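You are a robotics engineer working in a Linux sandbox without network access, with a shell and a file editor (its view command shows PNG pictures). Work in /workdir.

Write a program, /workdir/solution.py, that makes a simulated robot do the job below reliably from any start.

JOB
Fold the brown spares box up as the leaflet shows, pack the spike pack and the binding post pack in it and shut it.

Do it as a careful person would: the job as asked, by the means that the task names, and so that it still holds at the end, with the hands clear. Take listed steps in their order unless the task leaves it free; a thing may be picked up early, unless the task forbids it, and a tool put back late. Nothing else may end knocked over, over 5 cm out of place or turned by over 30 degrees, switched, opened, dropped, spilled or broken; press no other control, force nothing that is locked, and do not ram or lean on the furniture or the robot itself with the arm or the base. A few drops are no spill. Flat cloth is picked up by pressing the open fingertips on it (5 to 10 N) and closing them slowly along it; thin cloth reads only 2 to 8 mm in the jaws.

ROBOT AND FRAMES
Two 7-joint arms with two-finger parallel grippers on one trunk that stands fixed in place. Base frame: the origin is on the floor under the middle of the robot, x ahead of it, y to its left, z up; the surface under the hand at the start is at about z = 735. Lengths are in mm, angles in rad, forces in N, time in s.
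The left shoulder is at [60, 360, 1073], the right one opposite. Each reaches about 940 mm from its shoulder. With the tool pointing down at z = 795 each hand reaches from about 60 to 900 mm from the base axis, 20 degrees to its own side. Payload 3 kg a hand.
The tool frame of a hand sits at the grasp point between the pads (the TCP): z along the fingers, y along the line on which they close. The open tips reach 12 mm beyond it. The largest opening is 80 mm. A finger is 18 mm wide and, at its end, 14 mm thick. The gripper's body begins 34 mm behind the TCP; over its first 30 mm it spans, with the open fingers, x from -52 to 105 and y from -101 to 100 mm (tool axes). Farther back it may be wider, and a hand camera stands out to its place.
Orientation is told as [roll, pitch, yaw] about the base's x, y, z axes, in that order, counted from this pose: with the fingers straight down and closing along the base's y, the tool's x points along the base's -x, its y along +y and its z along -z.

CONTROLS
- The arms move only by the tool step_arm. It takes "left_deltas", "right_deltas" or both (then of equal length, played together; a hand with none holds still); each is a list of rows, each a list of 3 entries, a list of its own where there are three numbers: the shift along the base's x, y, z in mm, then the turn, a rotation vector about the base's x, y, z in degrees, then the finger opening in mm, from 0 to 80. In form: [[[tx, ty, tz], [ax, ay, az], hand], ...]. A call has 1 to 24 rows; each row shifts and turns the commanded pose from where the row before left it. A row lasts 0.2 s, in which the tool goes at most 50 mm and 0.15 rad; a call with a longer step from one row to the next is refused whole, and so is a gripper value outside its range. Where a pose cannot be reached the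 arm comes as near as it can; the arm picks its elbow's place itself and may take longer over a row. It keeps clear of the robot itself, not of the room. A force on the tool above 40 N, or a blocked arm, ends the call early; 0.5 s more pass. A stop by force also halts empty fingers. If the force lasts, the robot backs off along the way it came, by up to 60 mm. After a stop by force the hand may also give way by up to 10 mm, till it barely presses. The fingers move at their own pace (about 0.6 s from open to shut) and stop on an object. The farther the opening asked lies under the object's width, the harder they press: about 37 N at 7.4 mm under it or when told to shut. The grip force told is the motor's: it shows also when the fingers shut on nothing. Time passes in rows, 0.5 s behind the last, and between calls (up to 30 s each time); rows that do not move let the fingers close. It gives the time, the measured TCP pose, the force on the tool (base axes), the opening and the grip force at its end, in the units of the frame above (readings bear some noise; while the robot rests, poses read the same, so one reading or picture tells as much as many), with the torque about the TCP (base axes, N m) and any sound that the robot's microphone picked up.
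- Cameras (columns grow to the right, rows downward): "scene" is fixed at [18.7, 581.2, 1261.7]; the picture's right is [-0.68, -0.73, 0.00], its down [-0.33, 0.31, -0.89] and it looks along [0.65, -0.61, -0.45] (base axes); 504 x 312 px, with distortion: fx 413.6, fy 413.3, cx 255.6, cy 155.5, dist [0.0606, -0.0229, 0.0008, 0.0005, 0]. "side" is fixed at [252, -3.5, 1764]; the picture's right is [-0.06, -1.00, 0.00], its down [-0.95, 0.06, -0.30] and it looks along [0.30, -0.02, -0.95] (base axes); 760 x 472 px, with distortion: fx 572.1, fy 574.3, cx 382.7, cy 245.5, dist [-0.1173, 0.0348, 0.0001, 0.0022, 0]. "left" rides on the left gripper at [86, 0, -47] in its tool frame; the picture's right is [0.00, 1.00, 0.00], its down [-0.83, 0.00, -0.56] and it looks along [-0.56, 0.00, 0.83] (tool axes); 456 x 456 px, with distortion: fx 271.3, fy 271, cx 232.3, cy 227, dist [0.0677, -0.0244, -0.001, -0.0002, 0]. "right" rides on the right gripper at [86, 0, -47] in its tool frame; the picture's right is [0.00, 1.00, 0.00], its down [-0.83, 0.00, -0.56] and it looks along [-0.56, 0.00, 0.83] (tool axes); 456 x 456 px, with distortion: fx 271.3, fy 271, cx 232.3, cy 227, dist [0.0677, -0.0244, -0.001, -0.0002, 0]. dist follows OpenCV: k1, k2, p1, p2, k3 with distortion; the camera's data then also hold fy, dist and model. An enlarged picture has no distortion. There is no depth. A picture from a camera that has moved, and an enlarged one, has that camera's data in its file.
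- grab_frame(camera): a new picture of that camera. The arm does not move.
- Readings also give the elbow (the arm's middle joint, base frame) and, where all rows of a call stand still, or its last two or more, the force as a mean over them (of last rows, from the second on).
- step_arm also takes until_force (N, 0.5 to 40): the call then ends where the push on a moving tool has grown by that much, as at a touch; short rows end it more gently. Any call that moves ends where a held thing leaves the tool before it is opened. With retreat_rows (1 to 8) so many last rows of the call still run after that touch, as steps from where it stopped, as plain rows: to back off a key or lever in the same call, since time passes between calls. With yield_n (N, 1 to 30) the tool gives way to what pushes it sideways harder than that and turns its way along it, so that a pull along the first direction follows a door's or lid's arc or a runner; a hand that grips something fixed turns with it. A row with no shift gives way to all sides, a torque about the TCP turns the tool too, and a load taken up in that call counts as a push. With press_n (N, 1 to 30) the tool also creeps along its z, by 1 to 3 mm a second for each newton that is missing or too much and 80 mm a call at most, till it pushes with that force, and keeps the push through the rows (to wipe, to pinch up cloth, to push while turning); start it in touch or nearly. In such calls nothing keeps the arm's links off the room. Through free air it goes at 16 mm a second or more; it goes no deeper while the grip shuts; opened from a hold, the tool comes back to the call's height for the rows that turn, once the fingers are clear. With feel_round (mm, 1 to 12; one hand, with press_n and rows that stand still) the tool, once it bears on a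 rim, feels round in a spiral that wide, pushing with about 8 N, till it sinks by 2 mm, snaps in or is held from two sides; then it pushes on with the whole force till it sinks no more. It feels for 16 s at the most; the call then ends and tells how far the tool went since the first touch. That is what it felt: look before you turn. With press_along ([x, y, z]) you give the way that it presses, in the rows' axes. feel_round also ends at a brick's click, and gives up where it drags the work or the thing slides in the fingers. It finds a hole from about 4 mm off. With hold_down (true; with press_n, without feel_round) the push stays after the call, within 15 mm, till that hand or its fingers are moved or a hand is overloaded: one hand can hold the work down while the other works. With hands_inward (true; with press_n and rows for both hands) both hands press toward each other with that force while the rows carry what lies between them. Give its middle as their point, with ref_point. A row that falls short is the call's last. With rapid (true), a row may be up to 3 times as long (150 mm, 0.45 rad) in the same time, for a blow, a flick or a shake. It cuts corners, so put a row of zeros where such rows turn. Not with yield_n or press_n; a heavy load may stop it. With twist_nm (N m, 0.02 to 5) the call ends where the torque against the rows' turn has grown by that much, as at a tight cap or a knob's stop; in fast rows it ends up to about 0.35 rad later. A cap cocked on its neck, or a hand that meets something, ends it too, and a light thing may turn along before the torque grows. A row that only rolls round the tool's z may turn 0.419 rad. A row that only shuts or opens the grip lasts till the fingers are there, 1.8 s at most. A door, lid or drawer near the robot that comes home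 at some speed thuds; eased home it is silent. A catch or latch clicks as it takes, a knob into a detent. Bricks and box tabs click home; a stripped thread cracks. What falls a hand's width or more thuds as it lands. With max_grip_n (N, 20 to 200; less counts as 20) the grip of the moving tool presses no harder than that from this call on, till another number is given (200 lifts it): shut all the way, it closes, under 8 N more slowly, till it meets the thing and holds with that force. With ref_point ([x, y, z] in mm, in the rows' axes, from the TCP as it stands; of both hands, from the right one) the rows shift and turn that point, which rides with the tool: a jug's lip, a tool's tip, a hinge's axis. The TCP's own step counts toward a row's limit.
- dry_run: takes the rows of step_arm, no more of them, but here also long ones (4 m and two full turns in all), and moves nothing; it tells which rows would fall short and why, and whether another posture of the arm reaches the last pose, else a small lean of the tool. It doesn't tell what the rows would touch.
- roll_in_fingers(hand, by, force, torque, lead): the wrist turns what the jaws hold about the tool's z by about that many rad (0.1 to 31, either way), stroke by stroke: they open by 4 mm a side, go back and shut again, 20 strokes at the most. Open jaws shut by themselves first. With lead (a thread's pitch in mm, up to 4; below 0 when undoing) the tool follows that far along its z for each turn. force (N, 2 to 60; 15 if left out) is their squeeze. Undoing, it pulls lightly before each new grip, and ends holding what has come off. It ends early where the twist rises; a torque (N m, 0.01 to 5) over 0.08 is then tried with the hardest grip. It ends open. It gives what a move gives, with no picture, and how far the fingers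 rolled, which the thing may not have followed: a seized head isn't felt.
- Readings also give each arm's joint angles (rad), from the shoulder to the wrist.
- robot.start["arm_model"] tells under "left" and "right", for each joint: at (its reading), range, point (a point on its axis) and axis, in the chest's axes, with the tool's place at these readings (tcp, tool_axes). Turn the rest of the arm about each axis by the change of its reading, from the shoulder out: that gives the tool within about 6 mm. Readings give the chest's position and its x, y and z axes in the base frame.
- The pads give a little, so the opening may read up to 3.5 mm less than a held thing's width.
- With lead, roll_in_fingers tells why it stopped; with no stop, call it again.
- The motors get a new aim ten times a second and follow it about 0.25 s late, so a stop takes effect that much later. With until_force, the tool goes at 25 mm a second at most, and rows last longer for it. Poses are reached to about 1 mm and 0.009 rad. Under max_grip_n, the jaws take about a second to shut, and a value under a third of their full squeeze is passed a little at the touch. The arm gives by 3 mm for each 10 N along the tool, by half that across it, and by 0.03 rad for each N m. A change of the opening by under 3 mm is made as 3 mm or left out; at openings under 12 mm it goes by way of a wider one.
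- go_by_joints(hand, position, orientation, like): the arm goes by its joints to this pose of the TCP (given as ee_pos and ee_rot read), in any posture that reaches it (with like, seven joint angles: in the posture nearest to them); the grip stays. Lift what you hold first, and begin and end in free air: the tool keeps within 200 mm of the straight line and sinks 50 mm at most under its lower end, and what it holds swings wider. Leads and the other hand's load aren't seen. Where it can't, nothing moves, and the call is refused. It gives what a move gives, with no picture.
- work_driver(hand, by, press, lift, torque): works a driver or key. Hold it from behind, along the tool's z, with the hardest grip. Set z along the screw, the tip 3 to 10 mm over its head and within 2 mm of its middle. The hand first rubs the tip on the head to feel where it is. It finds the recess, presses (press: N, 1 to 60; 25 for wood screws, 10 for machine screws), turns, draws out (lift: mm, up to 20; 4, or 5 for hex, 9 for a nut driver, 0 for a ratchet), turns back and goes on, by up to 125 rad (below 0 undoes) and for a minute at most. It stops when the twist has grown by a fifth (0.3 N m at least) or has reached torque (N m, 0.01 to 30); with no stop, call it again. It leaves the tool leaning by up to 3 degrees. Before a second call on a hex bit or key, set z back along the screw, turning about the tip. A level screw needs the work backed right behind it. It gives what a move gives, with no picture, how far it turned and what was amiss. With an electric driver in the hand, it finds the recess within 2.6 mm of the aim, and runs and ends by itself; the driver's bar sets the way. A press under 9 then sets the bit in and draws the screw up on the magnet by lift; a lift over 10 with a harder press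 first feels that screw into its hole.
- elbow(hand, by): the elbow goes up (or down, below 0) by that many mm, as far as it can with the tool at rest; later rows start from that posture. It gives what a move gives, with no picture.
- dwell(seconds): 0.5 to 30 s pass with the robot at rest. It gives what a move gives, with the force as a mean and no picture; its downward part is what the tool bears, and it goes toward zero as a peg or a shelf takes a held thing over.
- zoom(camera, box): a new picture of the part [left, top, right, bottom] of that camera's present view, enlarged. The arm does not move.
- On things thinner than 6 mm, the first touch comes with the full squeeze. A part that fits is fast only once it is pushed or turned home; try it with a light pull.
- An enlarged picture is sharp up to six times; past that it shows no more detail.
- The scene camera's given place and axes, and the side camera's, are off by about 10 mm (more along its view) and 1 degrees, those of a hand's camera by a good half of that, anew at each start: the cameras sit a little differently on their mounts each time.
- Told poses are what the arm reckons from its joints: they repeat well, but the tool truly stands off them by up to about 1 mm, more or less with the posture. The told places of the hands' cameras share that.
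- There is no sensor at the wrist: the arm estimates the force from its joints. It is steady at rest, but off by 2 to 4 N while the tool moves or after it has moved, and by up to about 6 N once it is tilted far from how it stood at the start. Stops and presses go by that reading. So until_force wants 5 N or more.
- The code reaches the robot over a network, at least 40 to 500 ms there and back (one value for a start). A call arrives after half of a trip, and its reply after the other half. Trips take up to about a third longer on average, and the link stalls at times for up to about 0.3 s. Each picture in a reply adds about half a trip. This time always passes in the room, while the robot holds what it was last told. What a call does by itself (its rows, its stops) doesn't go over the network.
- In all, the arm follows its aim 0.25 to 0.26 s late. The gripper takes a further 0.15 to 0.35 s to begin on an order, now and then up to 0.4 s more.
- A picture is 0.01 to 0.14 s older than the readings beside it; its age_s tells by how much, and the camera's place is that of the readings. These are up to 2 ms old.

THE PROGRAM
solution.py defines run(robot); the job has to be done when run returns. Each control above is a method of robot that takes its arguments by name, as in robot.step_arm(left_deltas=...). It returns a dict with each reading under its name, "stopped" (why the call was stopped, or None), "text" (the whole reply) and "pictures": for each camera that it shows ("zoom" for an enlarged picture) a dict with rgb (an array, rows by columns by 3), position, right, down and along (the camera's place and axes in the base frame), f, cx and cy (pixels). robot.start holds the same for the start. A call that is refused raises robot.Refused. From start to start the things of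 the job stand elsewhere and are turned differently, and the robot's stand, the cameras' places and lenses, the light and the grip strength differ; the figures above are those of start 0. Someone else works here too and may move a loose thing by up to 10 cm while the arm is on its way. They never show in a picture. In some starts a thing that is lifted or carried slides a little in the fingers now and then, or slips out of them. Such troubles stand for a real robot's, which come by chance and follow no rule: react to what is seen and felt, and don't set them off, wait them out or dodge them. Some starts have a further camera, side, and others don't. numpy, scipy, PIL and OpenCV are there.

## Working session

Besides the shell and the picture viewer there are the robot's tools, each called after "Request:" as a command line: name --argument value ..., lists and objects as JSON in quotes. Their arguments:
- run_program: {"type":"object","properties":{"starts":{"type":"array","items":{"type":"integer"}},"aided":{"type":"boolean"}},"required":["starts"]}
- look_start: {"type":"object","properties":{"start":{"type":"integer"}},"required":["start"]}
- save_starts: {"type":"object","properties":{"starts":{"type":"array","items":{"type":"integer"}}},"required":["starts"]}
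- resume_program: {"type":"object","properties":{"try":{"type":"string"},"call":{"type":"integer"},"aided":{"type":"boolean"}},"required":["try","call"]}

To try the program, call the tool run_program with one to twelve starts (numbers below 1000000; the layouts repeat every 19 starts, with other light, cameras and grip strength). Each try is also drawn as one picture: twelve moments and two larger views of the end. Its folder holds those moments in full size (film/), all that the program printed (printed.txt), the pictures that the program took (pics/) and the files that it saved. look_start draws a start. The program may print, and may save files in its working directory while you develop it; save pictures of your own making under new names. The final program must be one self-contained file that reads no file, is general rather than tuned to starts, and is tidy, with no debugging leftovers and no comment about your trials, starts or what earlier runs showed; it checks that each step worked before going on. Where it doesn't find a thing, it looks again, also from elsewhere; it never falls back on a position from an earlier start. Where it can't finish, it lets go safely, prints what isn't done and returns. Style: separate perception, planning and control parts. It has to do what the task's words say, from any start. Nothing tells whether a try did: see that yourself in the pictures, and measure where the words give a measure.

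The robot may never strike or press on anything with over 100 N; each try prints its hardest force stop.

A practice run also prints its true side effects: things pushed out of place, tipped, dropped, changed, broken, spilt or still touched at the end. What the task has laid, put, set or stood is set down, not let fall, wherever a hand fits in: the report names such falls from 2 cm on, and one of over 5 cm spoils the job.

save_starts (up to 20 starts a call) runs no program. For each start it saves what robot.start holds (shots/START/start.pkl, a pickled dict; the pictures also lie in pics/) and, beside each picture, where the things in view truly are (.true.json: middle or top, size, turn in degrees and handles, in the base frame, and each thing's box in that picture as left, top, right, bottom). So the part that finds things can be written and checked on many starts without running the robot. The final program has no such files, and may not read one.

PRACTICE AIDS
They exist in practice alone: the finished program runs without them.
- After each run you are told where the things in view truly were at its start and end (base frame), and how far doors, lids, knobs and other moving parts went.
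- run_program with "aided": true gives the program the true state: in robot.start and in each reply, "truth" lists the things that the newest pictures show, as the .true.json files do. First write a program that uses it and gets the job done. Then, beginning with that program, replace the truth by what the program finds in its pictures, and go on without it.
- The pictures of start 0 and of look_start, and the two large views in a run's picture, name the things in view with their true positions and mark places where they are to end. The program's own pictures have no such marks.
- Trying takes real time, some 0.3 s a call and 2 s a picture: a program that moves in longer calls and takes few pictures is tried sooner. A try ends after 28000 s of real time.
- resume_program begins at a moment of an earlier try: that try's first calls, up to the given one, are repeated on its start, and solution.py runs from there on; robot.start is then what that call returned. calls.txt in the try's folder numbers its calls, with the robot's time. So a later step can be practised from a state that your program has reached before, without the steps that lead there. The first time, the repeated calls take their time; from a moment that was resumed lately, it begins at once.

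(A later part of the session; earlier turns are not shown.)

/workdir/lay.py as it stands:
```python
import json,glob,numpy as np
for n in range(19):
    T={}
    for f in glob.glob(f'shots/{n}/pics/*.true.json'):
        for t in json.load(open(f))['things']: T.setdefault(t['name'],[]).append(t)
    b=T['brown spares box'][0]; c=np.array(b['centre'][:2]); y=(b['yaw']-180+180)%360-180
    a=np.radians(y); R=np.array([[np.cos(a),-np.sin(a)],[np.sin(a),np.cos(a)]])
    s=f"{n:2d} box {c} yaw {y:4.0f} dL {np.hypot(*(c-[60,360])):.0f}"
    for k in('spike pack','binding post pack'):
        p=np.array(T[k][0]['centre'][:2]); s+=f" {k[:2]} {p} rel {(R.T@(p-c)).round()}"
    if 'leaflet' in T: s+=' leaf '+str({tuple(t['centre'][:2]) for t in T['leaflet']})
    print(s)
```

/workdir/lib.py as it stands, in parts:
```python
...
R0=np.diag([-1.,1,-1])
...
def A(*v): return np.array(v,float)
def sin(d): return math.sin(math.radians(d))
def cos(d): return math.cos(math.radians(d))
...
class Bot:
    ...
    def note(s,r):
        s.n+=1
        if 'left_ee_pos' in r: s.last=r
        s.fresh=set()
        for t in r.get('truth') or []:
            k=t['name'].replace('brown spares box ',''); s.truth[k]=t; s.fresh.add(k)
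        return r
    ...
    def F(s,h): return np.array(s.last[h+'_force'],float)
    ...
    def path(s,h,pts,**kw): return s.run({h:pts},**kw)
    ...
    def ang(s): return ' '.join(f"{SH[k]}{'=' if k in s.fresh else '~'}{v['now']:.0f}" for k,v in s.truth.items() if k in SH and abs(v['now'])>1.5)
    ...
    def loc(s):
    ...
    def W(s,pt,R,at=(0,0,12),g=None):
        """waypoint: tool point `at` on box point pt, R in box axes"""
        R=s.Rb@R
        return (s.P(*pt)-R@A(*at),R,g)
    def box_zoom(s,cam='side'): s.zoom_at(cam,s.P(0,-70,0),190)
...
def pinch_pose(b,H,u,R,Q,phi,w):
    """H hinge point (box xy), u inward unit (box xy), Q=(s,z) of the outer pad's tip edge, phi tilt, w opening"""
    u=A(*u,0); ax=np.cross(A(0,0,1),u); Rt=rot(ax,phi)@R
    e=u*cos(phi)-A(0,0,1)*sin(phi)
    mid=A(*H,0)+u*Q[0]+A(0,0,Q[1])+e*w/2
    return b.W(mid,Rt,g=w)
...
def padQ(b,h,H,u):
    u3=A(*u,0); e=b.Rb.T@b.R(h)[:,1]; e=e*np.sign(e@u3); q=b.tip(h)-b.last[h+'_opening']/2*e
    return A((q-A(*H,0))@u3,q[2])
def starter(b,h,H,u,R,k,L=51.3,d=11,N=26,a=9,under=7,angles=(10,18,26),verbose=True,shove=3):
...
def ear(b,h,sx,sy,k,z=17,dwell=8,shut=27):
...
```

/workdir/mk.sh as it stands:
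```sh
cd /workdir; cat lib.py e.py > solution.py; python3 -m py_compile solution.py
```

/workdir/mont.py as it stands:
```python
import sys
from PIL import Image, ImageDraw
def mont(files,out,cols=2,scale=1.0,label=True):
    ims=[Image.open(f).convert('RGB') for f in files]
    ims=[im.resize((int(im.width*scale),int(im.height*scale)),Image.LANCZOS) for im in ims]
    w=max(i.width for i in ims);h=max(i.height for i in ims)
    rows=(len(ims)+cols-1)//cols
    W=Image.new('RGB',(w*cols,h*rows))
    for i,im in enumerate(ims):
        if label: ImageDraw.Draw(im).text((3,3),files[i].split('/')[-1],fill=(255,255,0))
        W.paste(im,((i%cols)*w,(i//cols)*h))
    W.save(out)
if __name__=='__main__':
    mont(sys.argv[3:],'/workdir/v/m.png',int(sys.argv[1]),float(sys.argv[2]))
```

Request:
resume_program --try "runs/025_start6" --call 45 --aided true

```text
start 6: the program ran to its end; ended at 195 s after 37 calls; force stops 0; side effects: spares box back is still touched; picture: runs/027_start6/film.png
truly, at the start (base frame, mm): brown spares box middle [590.0, -136.0, 736.0], turned 179.0 degrees; spike pack middle [610.0, 122.0, 746.0], turned -73.0 degrees; brown spares box inside top [590.0, -137.0, 738.0], turned 179.0 degrees; binding post pack middle [762.0, 206.0, 746.0], turned 168.0 degrees; oak diffuser block middle [630.0, 445.0, 760.0], turned -85.0 degrees; brown spares box right back ear middle [471.0, -246.0, 736.0], turned to 0.0 degrees (shut 90.0, open 0.0); brown spares box back wall middle [588.0, -248.0, 736.0], turned to -0.0 degrees (shut 90.0, open 0.0); brown spares box right side middle [472.0, -134.0, 736.0], turned to -0.0 degrees (shut 90.0, open 0.0); brown spares box right lid wing middle [479.0, -357.0, 736.0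], turned to 0.0 degrees (shut 90.0, open 0.0); cherry diffuser block middle [755.0, 445.0, 775.0], turned -86.0 degrees; oak diffuser block middle [630.0, 525.0, 780.0], turned -90.0 degrees; brown spares box lid middle [586.0, -355.0, 736.0], turned to 0.0 degrees (shut 90.0, open 0.0); brown spares box inner wall middle [592.0, 34.0, 736.0], turned to -0.0 degrees (shut 90.0, open 0.0); brown spares box wall top middle [592.0, 5.0, 736.0], turned to -0.0 degrees (shut 90.0, open 0.0); brown spares box right front ear middle [474.0, -21.0, 736.0], turned to -0.0 degrees (shut 90.0, open 0.0); brown spares box left back ear middle [705.0, -249.0, 736.0], turned to 0.0 degrees (shut 90.0, open 0.0)
truly, at the end (base frame, mm): brown spares box middle [593.0, -137.0, 736.0], turned 179.0 degrees; spike pack middle [610.0, 122.0, 746.0], turned -73.0 degrees; brown spares box inside top [593.0, -139.0, 738.0], turned 179.0 degrees; binding post pack middle [762.0, 206.0, 746.0], turned 168.0 degrees; brown spares box back wall middle [591.0, -249.0, 736.0], turned to -0.1 degrees (shut 90.0, open 0.0); brown spares box left back ear middle [659.0, -223.0, 766.0], turned to 86.7 degrees (shut 90.0, open 0.0); brown spares box right back ear middle [522.0, -221.0, 768.0], turned to 86.6 degrees (shut 90.0, open 0.0); brown spares box lid middle [590.0, -356.0, 737.0], turned to 0.4 degrees (shut 90.0, open 0.0); brown spares box inner wall middle [595.0, 33.0, 737.0], turned to -0.0 degrees (shut 90.0, open 0.0); brown spares box wall top middle [595.0, 4.0, 737.0], turned to 1.2 degrees (shut 90.0, open 0.0); brown spares box left lid wing middle [696.0, -361.0, 737.0], turned to 0.0 degrees (shut 90.0, open 0.0); brown spares box right lid wing middle [483.0, -358.0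, 737.0], turned to 0.0 degrees (shut 90.0, open 0.0); brown spares box front wall middle [594.0, -25.0, 737.0], turned to -0.0 degrees (shut 90.0, open 0.0); brown spares box left side middle [688.0, -138.0, 762.0], turned to 80.9 degrees (shut 90.0, open 0.0); brown spares box right side middle [496.0, -135.0, 762.0], turned to 77.2 degrees (shut 90.0, open 0.0); brown spares box left front ear middle [661.0, -50.0, 766.0], turned to 80.1 degrees (shut 90.0, open 0.0)
truly, parts that move: brown spares box right back ear turns from 90 (shut) to 0 (open) degrees: 0 at the start, -1.5 to 146.5 on the way, 86.6 at the end; brown spares box back wall turns from 90 (shut) to 0 (open) degrees: -0 at the start, -1.7 to -0 on the way, -0.1 at the end; brown spares box right side turns from 90 (shut) to 0 (open) degrees: -0 at the start, -0 to 135.5 on the way, 77.2 at the end; brown spares box right lid wing turns from 90 (shut) to 0 (open) degrees: 0 at the start, 0 to 0 on the way, 0 at the end; brown spares box lid turns from 90 (shut) to 0 (open) degrees: 0 at the start, -0.6 to 0.4 on the way, 0.4 at the end; brown spares box inner wall turns from 90 (shut) to 0 (open) degrees: -0 at the start, -0 to -0 on the way, -0 at the end; brown spares box wall top turns from 90 (shut) to 0 (open) degrees: -0 at the start, -0 to 2.1 on the way, 1.2 at the end; brown spares box right front ear turns from 90 (shut) to 0 (open) degrees: -0 at the start, -1.4 to 148.9 on the way, 88.6 at the end
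one WT=2 RS=89 LS=80 RB=107 [-1. -2.  1.]
rest WT=2 RS=80 LS=80 RB=53 [-1.  0.  0.]
two WT=2 RS=78 LS=80 RB=133 [-0. -3.  1.]
top WT=2 RS=87 LS=80 RB=146 [-1. -1.  1.]
free WT=2 RS=79 LS=80 RB=87 [-0. -2.  1.]
one WT=2 RS=79 LS=90 RB=87 LB=105 [-1. -3.  1.]
rest WT=2 RS=79 LS=81 RB=87 LB=51 [-2.  1.  3.]
two WT=2 RS=79 LS=78 RB=87 LB=133 [-1.  0.  1.]
top WT=2 RS=79 LS=87 RB=87 LB=146 [-0. -1.  2.]
free WT=2 RS=79 LS=80 RB=87 LB=87 [-1. -1. -1.]
[18] hold [   0.2 -125.1    4.2] F [-6.  0. 17.] WT=2 RS~79 LS=80 RB=87 LB=87 box 592 -137 736 179 0
one RS=85 RF=105 LS~80 RB=87 LB=87 [-0.  3.  1.]
rest RS=80 RF=50 LS=80 RB=87 LB=87 [ 0. -0.  1.]
two RS=82 RF=138 LS=80 RB=87 LB=87 [0. 0. 1.]
top RS=77 RF=149 LS=80 RB=87 LB=87 [ 1. -0.  0.]
free RS=78 RF=89 LS=80 RB=87 LB=87 [ 0. -0.  1.]
one RS~78 LF=100 RF=105 LS=86 RB=87 LB=87 [0. 1. 0.]
rest RS=77 LF=49 RF~105 LS=81 RB=87 LB=87 [ 0. -0.  1.]
two RS~77 LF=130 RF=89 LS=82 RB=87 LB=87 [-0.  1.  0.]
top RS~77 LF=143 RF=89 LS=90 RB=87 LB=87 [ 5. -0.  1.]
free RS~77 LF=80 RF=89 LS=81 RB=87 LB=87 [0. 0. 1.]
```

```bash
cd /workdir
tail -1 runs/027_start6/calls.txt
cat >> lib.py <<'EOF'
def chain(th,B,r,bw=None):
    """(s,z) of the inner wall's outer face at r; s inward from the FW hinge"""
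    bw=B/2 if bw is None else bw
    d=lambda a: A(-cos(a),sin(a))
    return A(0,1.5)+51.3*d(th)+7*d(th+bw)+r*d(th+B)+1.5*d(th+B-90)
def front(b,h='left',R=R0):
    H=(0,86.7);u=(0,-1);L=48.3
    pp=lambda Q,phi=0,w=80: pinch_pose(b,H,u,R,Q,phi,w)
    st=lambda tag: print(tag,padQ(b,h,H,u).round(1),b.ang(),(b.Rb.T@b.F(h)).round(0),b.last[h+'_opening'],b.last[h+'_grasp_force'],b.truth['brown spares box']['centre'],b.truth['brown spares box']['tilt'])
    starter(b,h,(0,141.5),u,R,'wall top',L=51.8,d=10,shove=1,verbose=False); st('started'); b.loc()
    pre=3.6;off=A(0,5)
    b.path(h,[pp((-114,8),-3)],step=15)
    b.path(h,[pp((-114,.5),-3),pp((-106.6+pre,.5),-3)],step=4); st('pre')
    for aa in((12,18,24,32),(42,52,62)):
        b.path(h,[pp(chain(0,a,L-pre)-off,-3) for a in aa],step=4); st(aa[-1])
    for pts in(((4,70,L-9),(12,76,37),(25,78,37)),((35,78,37),(45,78,37),(55,78,37)),((65,78,37),(75,80,37),(85,82,37)),((91,85,37),)):
        b.path(h,[pp(chain(*p)) for p in pts],step=5); st(pts[-1])
    b.note(b.r.dwell(seconds=8))
    b.path(h,[pp(chain(*p)) for p in((75,70,37),(55,55,37),(40,35,37))],step=12); st('rest')
EOF
cat > e.py <<'EOF'
def run(robot):
    b=Bot(robot); b.grip['right']=80; b.loc()
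    b.path('left',[b.W((0,170,110),R0,g=62)])
    front(b)
    b.box_zoom(); b.box_zoom('scene')
EOF
sh mk.sh
```

```text
82 194.9 s zoom
```

Request:
resume_program --try "runs/027_start6" --call 82 --aided true

```text
start 6: the program ran to its end; ended at 238 s after 24 calls; force stops 0; side effects: spares box back is still touched; picture: runs/028_start6/film.png
truly, at the start (base frame, mm): brown spares box middle [590.0, -136.0, 736.0], turned 179.0 degrees; spike pack middle [610.0, 122.0, 746.0], turned -73.0 degrees; brown spares box inside top [590.0, -137.0, 738.0], turned 179.0 degrees; binding post pack middle [762.0, 206.0, 746.0], turned 168.0 degrees; oak diffuser block middle [630.0, 445.0, 760.0], turned -85.0 degrees; brown spares box right back ear middle [471.0, -246.0, 736.0], turned to 0.0 degrees (shut 90.0, open 0.0); brown spares box back wall middle [588.0, -248.0, 736.0], turned to -0.0 degrees (shut 90.0, open 0.0); brown spares box right side middle [472.0, -134.0, 736.0], turned to -0.0 degrees (shut 90.0, open 0.0); brown spares box right lid wing middle [479.0, -357.0, 736.0], turned to 0.0 degrees (shut 90.0, open 0.0); cherry diffuser block middle [755.0, 445.0, 775.0], turned -86.0 degrees; oak diffuser block middle [630.0, 525.0, 780.0], turned -90.0 degrees; brown spares box lid middle [586.0, -355.0, 736.0], turned to 0.0 degrees (shut 90.0, open 0.0); brown spares box inner wall middle [592.0, 34.0, 736.0], turned to -0.0 degrees (shut 90.0, open 0.0); brown spares box wall top middle [592.0, 5.0, 736.0], turned to -0.0 degrees (shut 90.0, open 0.0); brown spares box right front ear middle [474.0, -21.0, 736.0], turned to -0.0 degrees (shut 90.0, open 0.0); brown spares box left back ear middle [705.0, -249.0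, 736.0], turned to 0.0 degrees (shut 90.0, open 0.0)
truly, at the end (base frame, mm): brown spares box middle [594.0, -139.0, 736.0], turned 179.0 degrees; spike pack middle [610.0, 122.0, 746.0], turned -73.0 degrees; brown spares box inside top [594.0, -141.0, 738.0], turned 179.0 degrees; binding post pack middle [762.0, 206.0, 746.0], turned 168.0 degrees; brown spares box back wall middle [592.0, -251.0, 736.0], turned to -0.1 degrees (shut 90.0, open 0.0); brown spares box left back ear middle [660.0, -225.0, 766.0], turned to 86.6 degrees (shut 90.0, open 0.0); brown spares box right back ear middle [523.0, -223.0, 768.0], turned to 86.5 degrees (shut 90.0, open 0.0); brown spares box inner wall middle [597.0, 19.0, 761.0], turned to 2.2 degrees (shut 90.0, open 0.0); brown spares box front wall middle [596.0, -27.0, 737.0], turned to 0.1 degrees (shut 90.0, open 0.0); brown spares box right front ear middle [527.0, -54.0, 768.0], turned to 88.4 degrees (shut 90.0, open 0.0); brown spares box left front ear middle [663.0, -52.0, 766.0], turned to 80.1 degrees (shut 90.0, open 0.0); brown spares box wall top middle [597.0, 1.0, 739.0], turned to 46.9 degrees (shut 90.0, open 0.0); brown spares box lid middle [590.0, -358.0, 737.0], turned to 0.5 degrees (shut 90.0, open 0.0); brown spares box left lid wing middle [697.0, -364.0, 737.0], turned to 0.0 degrees (shut 90.0, open 0.0); brown spares box right lid wing middle [483.0, -360.0, 737.0], turned to 0.1 degrees (shut 90.0, open 0.0); brown spares box right side middle [497.0, -137.0, 762.0], turned to 77.2 degrees (shut 90.0, open 0.0)
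truly, parts that move: brown spares box right back ear turns from 90 (shut) to 0 (open) degrees: 0 at the start, -1.4 to 146.5 on the way, 86.5 at the end; brown spares box back wall turns from 90 (shut) to 0 (open) degrees: -0 at the start, -0.3 to 1.1 on the way, -0.1 at the end; brown spares box right side turns from 90 (shut) to 0 (open) degrees: -0 at the start, -0 to 89.1 on the way, 77.2 at the end; brown spares box right lid wing turns from 90 (shut) to 0 (open) degrees: 0 at the start, 0 to 0.1 on the way, 0.1 at the end; brown spares box lid turns from 90 (shut) to 0 (open) degrees: 0 at the start, 0 to 0.5 on the way, 0.5 at the end; brown spares box inner wall turns from 90 (shut) to 0 (open) degrees: -0 at the start, -0.1 to 15.6 on the way, 2.2 at the end; brown spares box wall top turns from 90 (shut) to 0 (open) degrees: -0 at the start, -0 to 69.3 on the way, 46.9 at the end; brown spares box right front ear turns from 90 (shut) to 0 (open) degrees: -0 at the start, -1.4 to 148.9 on the way, 88.4 at the end
started [-111.4   13. ] LB=87 RB=87 LS=81 RS~77 LF=80 RF=88 [0. 1. 0.] 75.8 0.0 [593.0, -138.0, 736.0] 0
pre [-106.3    0.8] LB=87 RB=87 LS=81 RS~77 LF=80 RF=88 [1. 8. 2.] 79.9 0.4 [593.0, -138.0, 736.0] 0
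32 [-102.1   21.2] LB=87 RB=87 IW=7 WT=8 FW=5 LS=81 RS~77 LF=80 RF=88 [ 0. 11.  2.] 79.9 0.7 [594.0, -139.0, 736.0] 0
62 [-82.6  41.8] LB=87 RB=87 IW=16 WT=41 LS=81 RS~77 LF=80 RF=88 [1. 7. 5.] 79.9 0.5 [594.0, -140.0, 736.0] 0
(25, 78, 37) [-44.   66.4] LB=87 RB=87 IW=15 WT=69 FW=12 LS=81 RS=77 LF=80 RF=88 [1. 3. 1.] 79.9 0.4 [594.0, -140.0, 738.0] 1
(55, 78, 37) [-4.5 78.6] LB=87 RB=86 IW=2 WT=47 LS=81 RS=77 LF=80 RF=88 [ 1. -1.  0.] 79.9 0.1 [594.0, -139.0, 736.0] 0
(85, 82, 37) [36.  67.9] LB=87 RB=86 IW~2 WT=47 LS=81 RS=77 LF=80 RF=88 [ 0. -1.  2.] 79.9 0.1 [594.0, -139.0, 736.0] 0
(91, 85, 37) [42.6 61.7] LB=87 RB=86 IW~2 WT=47 LS=81 RS=77 LF=80 RF=88 [0. 1. 1.] 79.9 0.1 [594.0, -139.0, 736.0] 0
rest [-53.4  76.4] LB=87 RB=86 IW=2 WT=47 LS~81 RS=77 LF=80 RF=88 [-0. -2.  0.] 79.9 0.1 [594.0, -139.0, 736.0] 0
```

```bash
cd /workdir && cat mk.sh && cat lib.py && cat e.py && ls runs | tail -5
```

```text
cd /workdir; cat lib.py e.py > solution.py; python3 -m py_compile solution.py
import numpy as np, json, math
from scipy.spatial.transform import Rotation as Rot
R0=np.diag([-1.,1,-1])
def rot(axis,deg):
    a=np.array({'x':[1,0,0],'y':[0,1,0],'z':[0,0,1]}[axis] if isinstance(axis,str) else axis,float)
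    return Rot.from_rotvec(a/np.linalg.norm(a)*math.radians(deg)).as_matrix()
def A(*v): return np.array(v,float)
def sin(d): return math.sin(math.radians(d))
def cos(d): return math.cos(math.radians(d))
HANDS=('left','right')
KNOWN={'clock','chest position','chest axes'}|{h+'_'+k for h in HANDS for k in('ee_pos','ee_rot','force','torque','opening','grasp_force','joint angles','elbow','still pressing with','mean force')}
SH={'left side':'LS','right side':'RS','left front ear':'LF','right front ear':'RF','left back ear':'LB','right back ear':'RB','front wall':'FW','wall top':'WT','inner wall':'IW','back wall':'BW','lid':'LID','lid flap':'FL','left lid wing':'LW','right lid wing':'RW'}
class Bot:
    def __init__(s,robot):
        s.r=robot; s.last=robot.start; s.truth={}; s.cams={}; s.n=0; s.fresh=set()
        s.note(robot.start); s.cams.update(robot.start.get('pictures',{}))
        if 'left_ee_pos' not in robot.start: s.note(robot.dwell(seconds=.5))
        s.grip={h:min(80,round(s.last[h+'_opening'])) if s.last[h+'_grasp_force']<5 else 0 for h in HANDS}
        s.cmd={}; s.sync()
    def sync(s,hs=HANDS):
        for h in hs: s.cmd[h]=(s.pos(h),s.R(h))
    def note(s,r):
        s.n+=1
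        if 'left_ee_pos' in r: s.last=r
        s.fresh=set()
        for t in r.get('truth') or []:
            k=t['name'].replace('brown spares box ',''); s.truth[k]=t; s.fresh.add(k)
        return r
    def pos(s,h): return np.array(s.last[h+'_ee_pos'],float)
    def R(s,h): return Rot.from_euler('xyz',s.last[h+'_ee_rot']).as_matrix()@R0
    def F(s,h): return np.array(s.last[h+'_force'],float)
    def rows(s,paths,step=40,ang=8):
        out={h:[] for h in paths}
        cur={h:s.cmd[h] for h in paths}
        N=len(next(iter(paths.values())))
        for i in range(N):
            n=1;d={}
            for h in paths:
                p,R,g=paths[h][i]
                p=cur[h][0] if p is None else np.array(p,float); R=cur[h][1] if R is None else R
                if g is not None: s.grip[h]=g
                dp=p-cur[h][0]; dr=np.degrees(Rot.from_matrix(R@cur[h][1].T).as_rotvec())
                n=max(n,math.ceil(np.linalg.norm(dp)/step),math.ceil(np.linalg.norm(dr)/ang))
                d[h]=(dp,dr); cur[h]=(p,R)
            for h in paths:
                out[h]+=[[(d[h][0]/n).tolist(),(d[h][1]/n).tolist(),float(s.grip[h])]]*n
        return out,cur
    def run(s,paths,step=40,ang=8,**kw):
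        out,cur=s.rows(paths,step,ang)
        N=len(next(iter(out.values())))
        for k in range(0,N,24):
            r=s.note(s.r.step_arm(**{h+'_deltas':out[h][k:k+24] for h in out},**kw))
            for ln in s.extra(): 
                if 'as was asked' not in ln and 'stops so far' not in ln: print('  !',ln.replace('hand out of reach, approached as far as the arm can:','short')[:200])
            if r['stopped']:
                s.sync(); return r
        s.cmd.update(cur)
        if 'press_n' in kw or 'yield_n' in kw: s.sync(list(paths))
        return r
    def extra(s):
        return [ln for ln in s.last['text'].split('\n') if ln.split(':')[0] not in KNOWN and 'joints allow' not in ln]
    def go(s,h,p=None,R=None,g=None,**kw): return s.run({h:[(p,R,g)]},**kw)
    def path(s,h,pts,**kw): return s.run({h:pts},**kw)
    def hold(s,h,f=12): return s.path(h,[(None,None,None)]*6,press_n=f,hold_down=True)
    def zoom_at(s,cam,P,half):
        c=s.cams.get(cam) or s.grab(cam); d=np.array(P)-c['position']; z=d@c['along']
        u=c['cx']+c['f']*(d@c['right'])/z; v=c['cy']+c['f']*(d@c['down'])/z; k=c['f']*half/z
        H,W=c['rgb'].shape[:2]
        return s.note(s.r.zoom(camera=cam,box=[int(max(0,u-k*W/H)),int(max(0,v-k)),int(min(W,u+k*W/H)),int(min(H,v+k))]))
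    def grab(s,cam):
        r=s.note(s.r.grab_frame(camera=cam)); s.cams[cam]=r['pictures'][cam]; return s.cams[cam]
    def frame(s):
        t=s.truth['brown spares box']; s.o=A(t['centre'][0],t['centre'][1],735); s.Rb=rot('z',t['yaw']-180)
    def P(s,x,y,z): return s.o+s.Rb@A(x,y,z)
    def L(s,h): return s.Rb.T@(s.pos(h)-s.o)
    def ang(s): return ' '.join(f"{SH[k]}{'=' if k in s.fresh else '~'}{v['now']:.0f}" for k,v in s.truth.items() if k in SH and abs(v['now'])>1.5)
    def tip(s,h): return s.Rb.T@(s.pos(h)+s.R(h)@A(0,0,12)-s.o)
    def st(s,tag='',h='left'):
        t=s.truth['brown spares box']
        print(f'[{s.n-1}]',tag,s.tip(h).round(1),'F',(s.Rb.T@s.F(h)).round(0),s.ang(),'box',*[int(v) for v in t['centre']],int(t['yaw']),t['tilt'])
    def dry(s,paths):
        g=dict(s.grip); out,cur=s.rows(paths,1e9,1e9); s.grip=g
        return s.r.dry_run(**{h+'_deltas':out[h] for h in out})
    PIV={'left side':(91.5,0),'right side':(-91.5,0),'front wall':(0,86.7),'back wall':(0,-86),'lid':(0,-137),'lid flap':(0,-300),'wall top':(0,138),'inner wall':(0,145),'left lid wing':(87,-220),'right lid wing':(-87,-220)}
    def loc(s):
        T=s.truth; a=[(0,0.3)]; w=[T['brown spares box']['centre'][:2]]
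        for k,p in s.PIV.items():
            if k in s.fresh and T[k]['pivot'][2]<738.5: a.append(p); w.append(T[k]['pivot'][:2])
        a=np.array(a,float); w=np.array(w,float); da=a-a.mean(0); dw=w-w.mean(0)
        y0=T['brown spares box']['yaw']-180
        H=np.array([np.sum(da*dw),np.sum(da[:,0]*dw[:,1]-da[:,1]*dw[:,0])])+1e4*A(cos(y0),sin(y0))
        s.yaw=math.degrees(math.atan2(H[1],H[0])); s.Rb=rot('z',s.yaw)
        s.o=A(*(w.mean(0)-s.Rb[:2,:2]@a.mean(0)),735)
    def W(s,pt,R,at=(0,0,12),g=None):
        """waypoint: tool point `at` on box point pt, R in box axes"""
        R=s.Rb@R
        return (s.P(*pt)-R@A(*at),R,g)
    def box_zoom(s,cam='side'): s.zoom_at(cam,s.P(0,-70,0),190)
    def press(s,h,pt,R,g,f=18,above=70):
        low=(0,0,12)
        drop=max(-(R@A(x,y,0))[2] for x in(-8,8) for y in(-g/2-14,g/2+14))
        s.path(h,[s.W((pt[0],pt[1],above),R,g=g)]); s.path(h,[s.W((pt[0],pt[1],pt[2]+drop+8),R)],step=25)
        s.path(h,[s.W((pt[0],pt[1],pt[2]+drop-1),R)],step=4)
        s.path(h,[(None,None,None)]*6,press_n=f,hold_down=True,press_along=[0,0,-1])
    def up(s,h,dz=60): s.sync([h]); s.go(h,s.pos(h)+A(0,0,dz))
def OUT(h,lean=0): return rot('x',-lean if h=='left' else lean)@rot('z',-90 if h=='left' else 90)@R0
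def fold_path(L,top,pre=5,back=11):
    pts=[]
    for a in list(range(0,20,4))+list(range(20,71,10)):
        pts.append((-L*cos(a)+pre*(1-a/110)-1.5*sin(a),0.7+L*sin(a)))
    r=L-back
    for a in np.linspace(90,top,7):
        pts.append((-r*cos(a)-1.5*sin(a),1.5+r*sin(a)-1.5*cos(a)))
    return pts
def pinch_pose(b,H,u,R,Q,phi,w):
    """H hinge point (box xy), u inward unit (box xy), Q=(s,z) of the outer pad's tip edge, phi tilt, w opening"""
    u=A(*u,0); ax=np.cross(A(0,0,1),u); Rt=rot(ax,phi)@R
    e=u*cos(phi)-A(0,0,1)*sin(phi)
    mid=A(*H,0)+u*Q[0]+A(0,0,Q[1])+e*w/2
    return b.W(mid,Rt,g=w)
def corner(L,a): return A(-L*cos(a)-1.5*sin(a),1.5+L*sin(a)-1.5*cos(a))
def qstate(b,h,H,u,k,tag=''):
    t=b.truth; q=b.tip(h); u3=A(*u,0); e=b.Rb.T@b.R(h)[:,1]; e=e*np.sign(e@u3); w=b.last[h+'_opening']; q=q-w/2*e; F=b.Rb.T@b.F(h)
    print(tag,'Q %.1f %.1f'%((q-A(*H,0))@u3,q[2]),'phi %.1f'%-math.degrees(math.asin(e[2])),'F %.0f %.0f'%(F@u3,F[2]),'w',w,'g',b.last[h+'_grasp_force'],'ang',t[k]['now'],t[k]['pivot'])
SHO={'left':A(60,360,0),'right':A(60,-360,0)}
def load(b,h,wp,F):
    """command offset so that the tool pushes with F (base axes)"""
    r=(wp[0]-SHO[h])*A(1,1,0); r/=np.linalg.norm(r); z=A(0,0,1); t=np.cross(z,r)
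    C=.39*np.outer(r,r)+.5*np.outer(t,t)+.42*np.outer(z,z)+.126*(np.outer(r,z)+np.outer(z,r))
    return (wp[0]+C@F,wp[1],wp[2])
def padQ(b,h,H,u):
    u3=A(*u,0); e=b.Rb.T@b.R(h)[:,1]; e=e*np.sign(e@u3); q=b.tip(h)-b.last[h+'_opening']/2*e
    return A((q-A(*H,0))@u3,q[2])
def starter(b,h,H,u,R,k,L=51.3,d=11,N=26,a=9,under=7,angles=(10,18,26),verbose=True,shove=3):
    w=L+d; u3=b.Rb@A(*u,0); H=A(*H)+A(*u)*shove
    def pp(th,F,wc):
        c=corner(L,th); z=c[1]
        phi=math.degrees(math.asin((z-3)/(w+(15 if z>3 else 0))))
        p,Rr,_=pinch_pose(b,H,u,R,(c[0],z+.9),phi,w)
        p2,Rr,_=pinch_pose(b,H,u,R,(c[0],z+.9),phi+.04*-F[2],w)
        return load(b,h,(p,Rr,wc),F)
    st=lambda tag: verbose and qstate(b,h,H,u,k,tag)
    q=lambda s,z: pinch_pose(b,H,u,R,(-L+s,z),-3.5,w)
    b.path(h,[q(-5-shove,60),q(-5-shove,8)],step=25)
    b.path(h,[q(-5-shove,.5),q(0,.5)],step=3)
    b.path(h,[pp(0,A(0,0,-N),w)],step=3); st('press')
    F=A(0,0,-N)+u3*a
    b.path(h,[pp(0,F,w-under)]+[(None,None,None)]*2); st('shut')
    for th in angles:
        b.path(h,[pp(th,F,w-under)],step=5,ang=3); st('th %d'%th)
    b.path(h,[pp(10,A(0,0,0),w-under)],step=4,ang=4)
    b.path(h,[(b.cmd[h][0]+A(0,0,2),None,w+14),(None,None,None),(None,None,None)]); st('free')
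def padfold(b,h,H,u,R,k,L=51.3,top=141,w=80,pre=3.6,off=5,dwell=8,rface=39):
    pp=lambda Q,phi=0: pinch_pose(b,H,u,R,Q,phi,w)
    st=lambda tag: qstate(b,h,H,u,k,tag)
    b.path(h,[pp((-L-7,8),-3)],step=15)
    b.path(h,[pp((-L-7,0.5),-3),pp((-L+pre,0.5),-3)],step=4); st('pre')
    for aa in((12,18),(24,32),(42,52,62)):
        b.path(h,[pp(corner(L-pre,a)-A(0,off),-3) for a in aa],step=4); st(aa[-1])
    b.path(h,[pp(corner(r,a)) for a,r in((72,L-10),(82,rface),(92,rface))],step=5); st('92')
    arc=[pp(corner(rface,a)) for a in np.linspace(92,top,6)]
    b.path(h,arc[1:],step=5); st('top')
    if dwell: b.note(b.r.dwell(seconds=dwell))
    b.path(h,arc[::-1]+[pp(corner(rface,65)),pp(corner(rface,65)+A(0,45))],step=10); b.st('free',h)
def ear(b,h,sx,sy,k,z=17,dwell=8,shut=27):
    R=OUT(h)
    pp=lambda s,t,w,zz=z: b.W((sx*(91.5-s),sy*(84+t),zz),R,g=w)
    st=lambda tag: print(tag,b.ang(),(b.Rb.T@b.F(h)).round(0))
    b.path(h,[pp(-20+24,42,48,80),pp(-20+24,42,48)],step=25)
    b.path(h,[pp(18+24,40,48),pp(34+24,24,48),pp(38+24,6,48)],step=7); st('one')
    b.path(h,[pp(34+24,66,48),pp(-6,66,48)],step=15); st('rest')
    b.path(h,[pp(-6,40,48),pp(-2,14,48),pp(9,-2,48),pp(10,-24,48)],step=7); st('two')
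    b.path(h,[(None,None,shut)]); st('top')
    if dwell: b.note(b.r.dwell(seconds=dwell))
    b.path(h,[(None,None,48),(None,None,None),pp(10,-10,48),pp(10,22,48),pp(10,22,48,80)],step=12); st('free')
def chain(th,B,r,bw=None):
    """(s,z) of the inner wall's outer face at r; s inward from the FW hinge"""
    bw=B/2 if bw is None else bw
    d=lambda a: A(-cos(a),sin(a))
    return A(0,1.5)+51.3*d(th)+7*d(th+bw)+r*d(th+B)+1.5*d(th+B-90)
def front(b,h='left',R=R0):
    H=(0,86.7);u=(0,-1);L=48.3
    pp=lambda Q,phi=0,w=80: pinch_pose(b,H,u,R,Q,phi,w)
    st=lambda tag: print(tag,padQ(b,h,H,u).round(1),b.ang(),(b.Rb.T@b.F(h)).round(0),b.last[h+'_opening'],b.last[h+'_grasp_force'],b.truth['brown spares box']['centre'],b.truth['brown spares box']['tilt'])
    starter(b,h,(0,141.5),u,R,'wall top',L=51.8,d=10,shove=1,verbose=False); st('started'); b.loc()
    pre=3.6;off=A(0,5)
    b.path(h,[pp((-114,8),-3)],step=15)
    b.path(h,[pp((-114,.5),-3),pp((-106.6+pre,.5),-3)],step=4); st('pre')
    for aa in((12,18,24,32),(42,52,62)):
        b.path(h,[pp(chain(0,a,L-pre)-off,-3) for a in aa],step=4); st(aa[-1])
    for pts in(((4,70,L-9),(12,76,37),(25,78,37)),((35,78,37),(45,78,37),(55,78,37)),((65,78,37),(75,80,37),(85,82,37)),((91,85,37),)):
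        b.path(h,[pp(chain(*p)) for p in pts],step=5); st(pts[-1])
    b.note(b.r.dwell(seconds=8))
    b.path(h,[pp(chain(*p)) for p in((75,70,37),(55,55,37),(40,35,37))],step=12); st('rest')
def run(robot):
    b=Bot(robot); b.grip['right']=80; b.loc()
    b.path('left',[b.W((0,170,110),R0,g=62)])
    front(b)
    b.box_zoom(); b.box_zoom('scene')
024_start6
025_start6
026_start6
027_start6
028_start6
```

View /workdir/start0/pics/000_side.png

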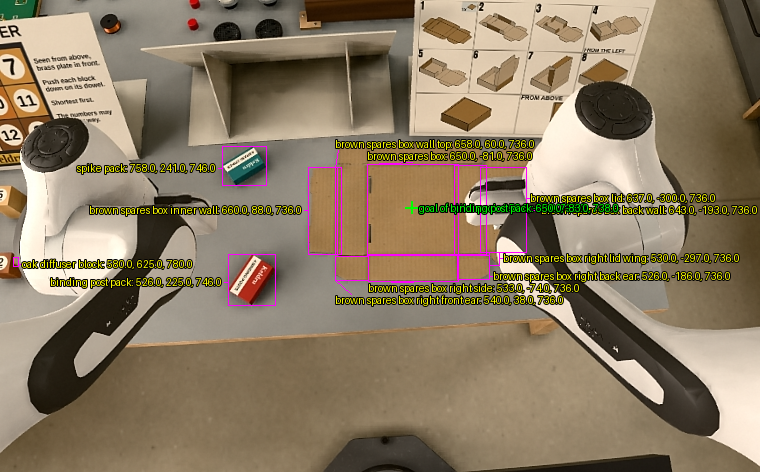

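```bash
cd /workdir && ls runs/028_start6 runs/028_start6/pics runs/028_start6/film && cat runs/028_start6/printed.txt | tail -30 && python3 lay.py
```

```text
runs/028_start6:
calls.txt
film
film.png
pics
printed.txt
solution.py

runs/028_start6/film:
00_83s.png
01_95s.png
02_105s.png
03_120s.png
04_130s.png
05_147s.png
06_163s.png
07_190s.png
08_200s.png
09_222s.png
10_234s.png
11_238s.png

runs/028_start6/pics:
111_zoom.json
111_zoom.png
136_side.json
136_side.png
137_zoom.json
137_zoom.png
138_scene.json
138_scene.png
139_zoom.json
139_zoom.png
started [-111.4   13. ] LB=87 RB=87 LS=81 RS~77 LF=80 RF=88 [0. 1. 0.] 75.8 0.0 [593.0, -138.0, 736.0] 0
pre [-106.3    0.8] LB=87 RB=87 LS=81 RS~77 LF=80 RF=88 [1. 8. 2.] 79.9 0.4 [593.0, -138.0, 736.0] 0
32 [-102.1   21.2] LB=87 RB=87 IW=7 WT=8 FW=5 LS=81 RS~77 LF=80 RF=88 [ 0. 11.  2.] 79.9 0.7 [594.0, -139.0, 736.0] 0
62 [-82.6  41.8] LB=87 RB=87 IW=16 WT=41 LS=81 RS~77 LF=80 RF=88 [1. 7. 5.] 79.9 0.5 [594.0, -140.0, 736.0] 0
(25, 78, 37) [-44.   66.4] LB=87 RB=87 IW=15 WT=69 FW=12 LS=81 RS=77 LF=80 RF=88 [1. 3. 1.] 79.9 0.4 [594.0, -140.0, 738.0] 1
(55, 78, 37) [-4.5 78.6] LB=87 RB=86 IW=2 WT=47 LS=81 RS=77 LF=80 RF=88 [ 1. -1.  0.] 79.9 0.1 [594.0, -139.0, 736.0] 0
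(85, 82, 37) [36.  67.9] LB=87 RB=86 IW~2 WT=47 LS=81 RS=77 LF=80 RF=88 [ 0. -1.  2.] 79.9 0.1 [594.0, -139.0, 736.0] 0
(91, 85, 37) [42.6 61.7] LB=87 RB=86 IW~2 WT=47 LS=81 RS=77 LF=80 RF=88 [0. 1. 1.] 79.9 0.1 [594.0, -139.0, 736.0] 0
rest [-53.4  76.4] LB=87 RB=86 IW=2 WT=47 LS~81 RS=77 LF=80 RF=88 [-0. -2.  0.] 79.9 0.1 [594.0, -139.0, 736.0] 0
 0 box [650. -81.] yaw   -3 dL 737 sp [758. 241.] rel [ 91. 327.] bi [526. 225.] rel [-140.  299.]
 1 box [ 686. -162.] yaw  -17 dL 815 sp [844. 124.] rel [ 67. 320.] bi [633. 112.] rel [-131.  247.]
 2 box [517.  -8.] yaw  -40 dL 587 sp [630. 215.] rel [-57. 243.] bi [467. 288.] rel [-229.  195.]
 3 box [ 588. -169.] yaw    2 dL 747 sp [704.  99.] rel [125. 264.] bi [493. 144.] rel [-84. 316.]
 4 box [ 514. -276.] yaw  -29 dL 781 sp [533. 135.] rel [-183.  369.] bi [560.  37.] rel [-112.  296.]
 5 box [ 476. -204.] yaw   10 dL 701 sp [511.  76.] rel [ 83. 270.] bi [389.  77.] rel [-37. 292.]
 6 box [ 590. -136.] yaw   -1 dL 726 sp [610. 122.] rel [ 15. 258.] bi [762. 206.] rel [166. 345.]
 7 box [ 565. -260.] yaw  -24 dL 800 sp [511. 108.] rel [-199.  314.] bi [592.   2.] rel [-82. 250.]
 8 box [570. -54.] yaw   11 dL 657 sp [701. 182.] rel [174. 207.] bi [613. 308.] rel [111. 347.]
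 9 box [ 495. -193.] yaw   11 dL 704 sp [636.  62.] rel [187. 223.] bi [552. 175.] rel [126. 350.]
10 box [ 515. -132.] yaw   12 dL 670 sp [601.  86.] rel [129. 195.] bi [544. 173.] rel [ 92. 292.]
11 box [ 625. -142.] yaw  -15 dL 756 sp [806.  79.] rel [118. 260.] bi [793. 228.] rel [ 67. 401.]
12 box [ 679. -163.] yaw  -23 dL 810 sp [742. 172.] rel [-73. 333.] bi [599. 105.] rel [-178.  215.]
13 box [591. -16.] yaw    4 dL 651 sp [731. 188.] rel [154. 194.] bi [606. 299.] rel [ 37. 313.]
14 box [ 582. -217.] yaw    5 dL 778 sp [630.  85.] rel [ 74. 297.] bi [519. 104.] rel [-35. 325.]
15 box [ 550. -196.] yaw   -5 dL 741 sp [649.  53.] rel [ 77. 257.] bi [498. 145.] rel [-82. 335.] leaf {(811.0, 0.0), (818.0, -463.0)}
16 box [ 587. -109.] yaw    3 dL 705 sp [449. 266.] rel [-118.  382.] bi [653. 179.] rel [ 81. 284.]
17 box [ 498. -147.] yaw   -5 dL 670 sp [663. 117.] rel [141. 277.] bi [524. 103.] rel [  4. 251.] leaf {(868.0, -452.0)}
18 box [ 682. -202.] yaw    4 dL 838 sp [712. 129.] rel [ 53. 328.] bi [576.  70.] rel [-87. 279.]
```

```bash
cd /workdir && python3 mont.py 2 1 runs/028_start6/pics/137_zoom.png runs/028_start6/pics/139_zoom.png
```

```text
(no output)
```

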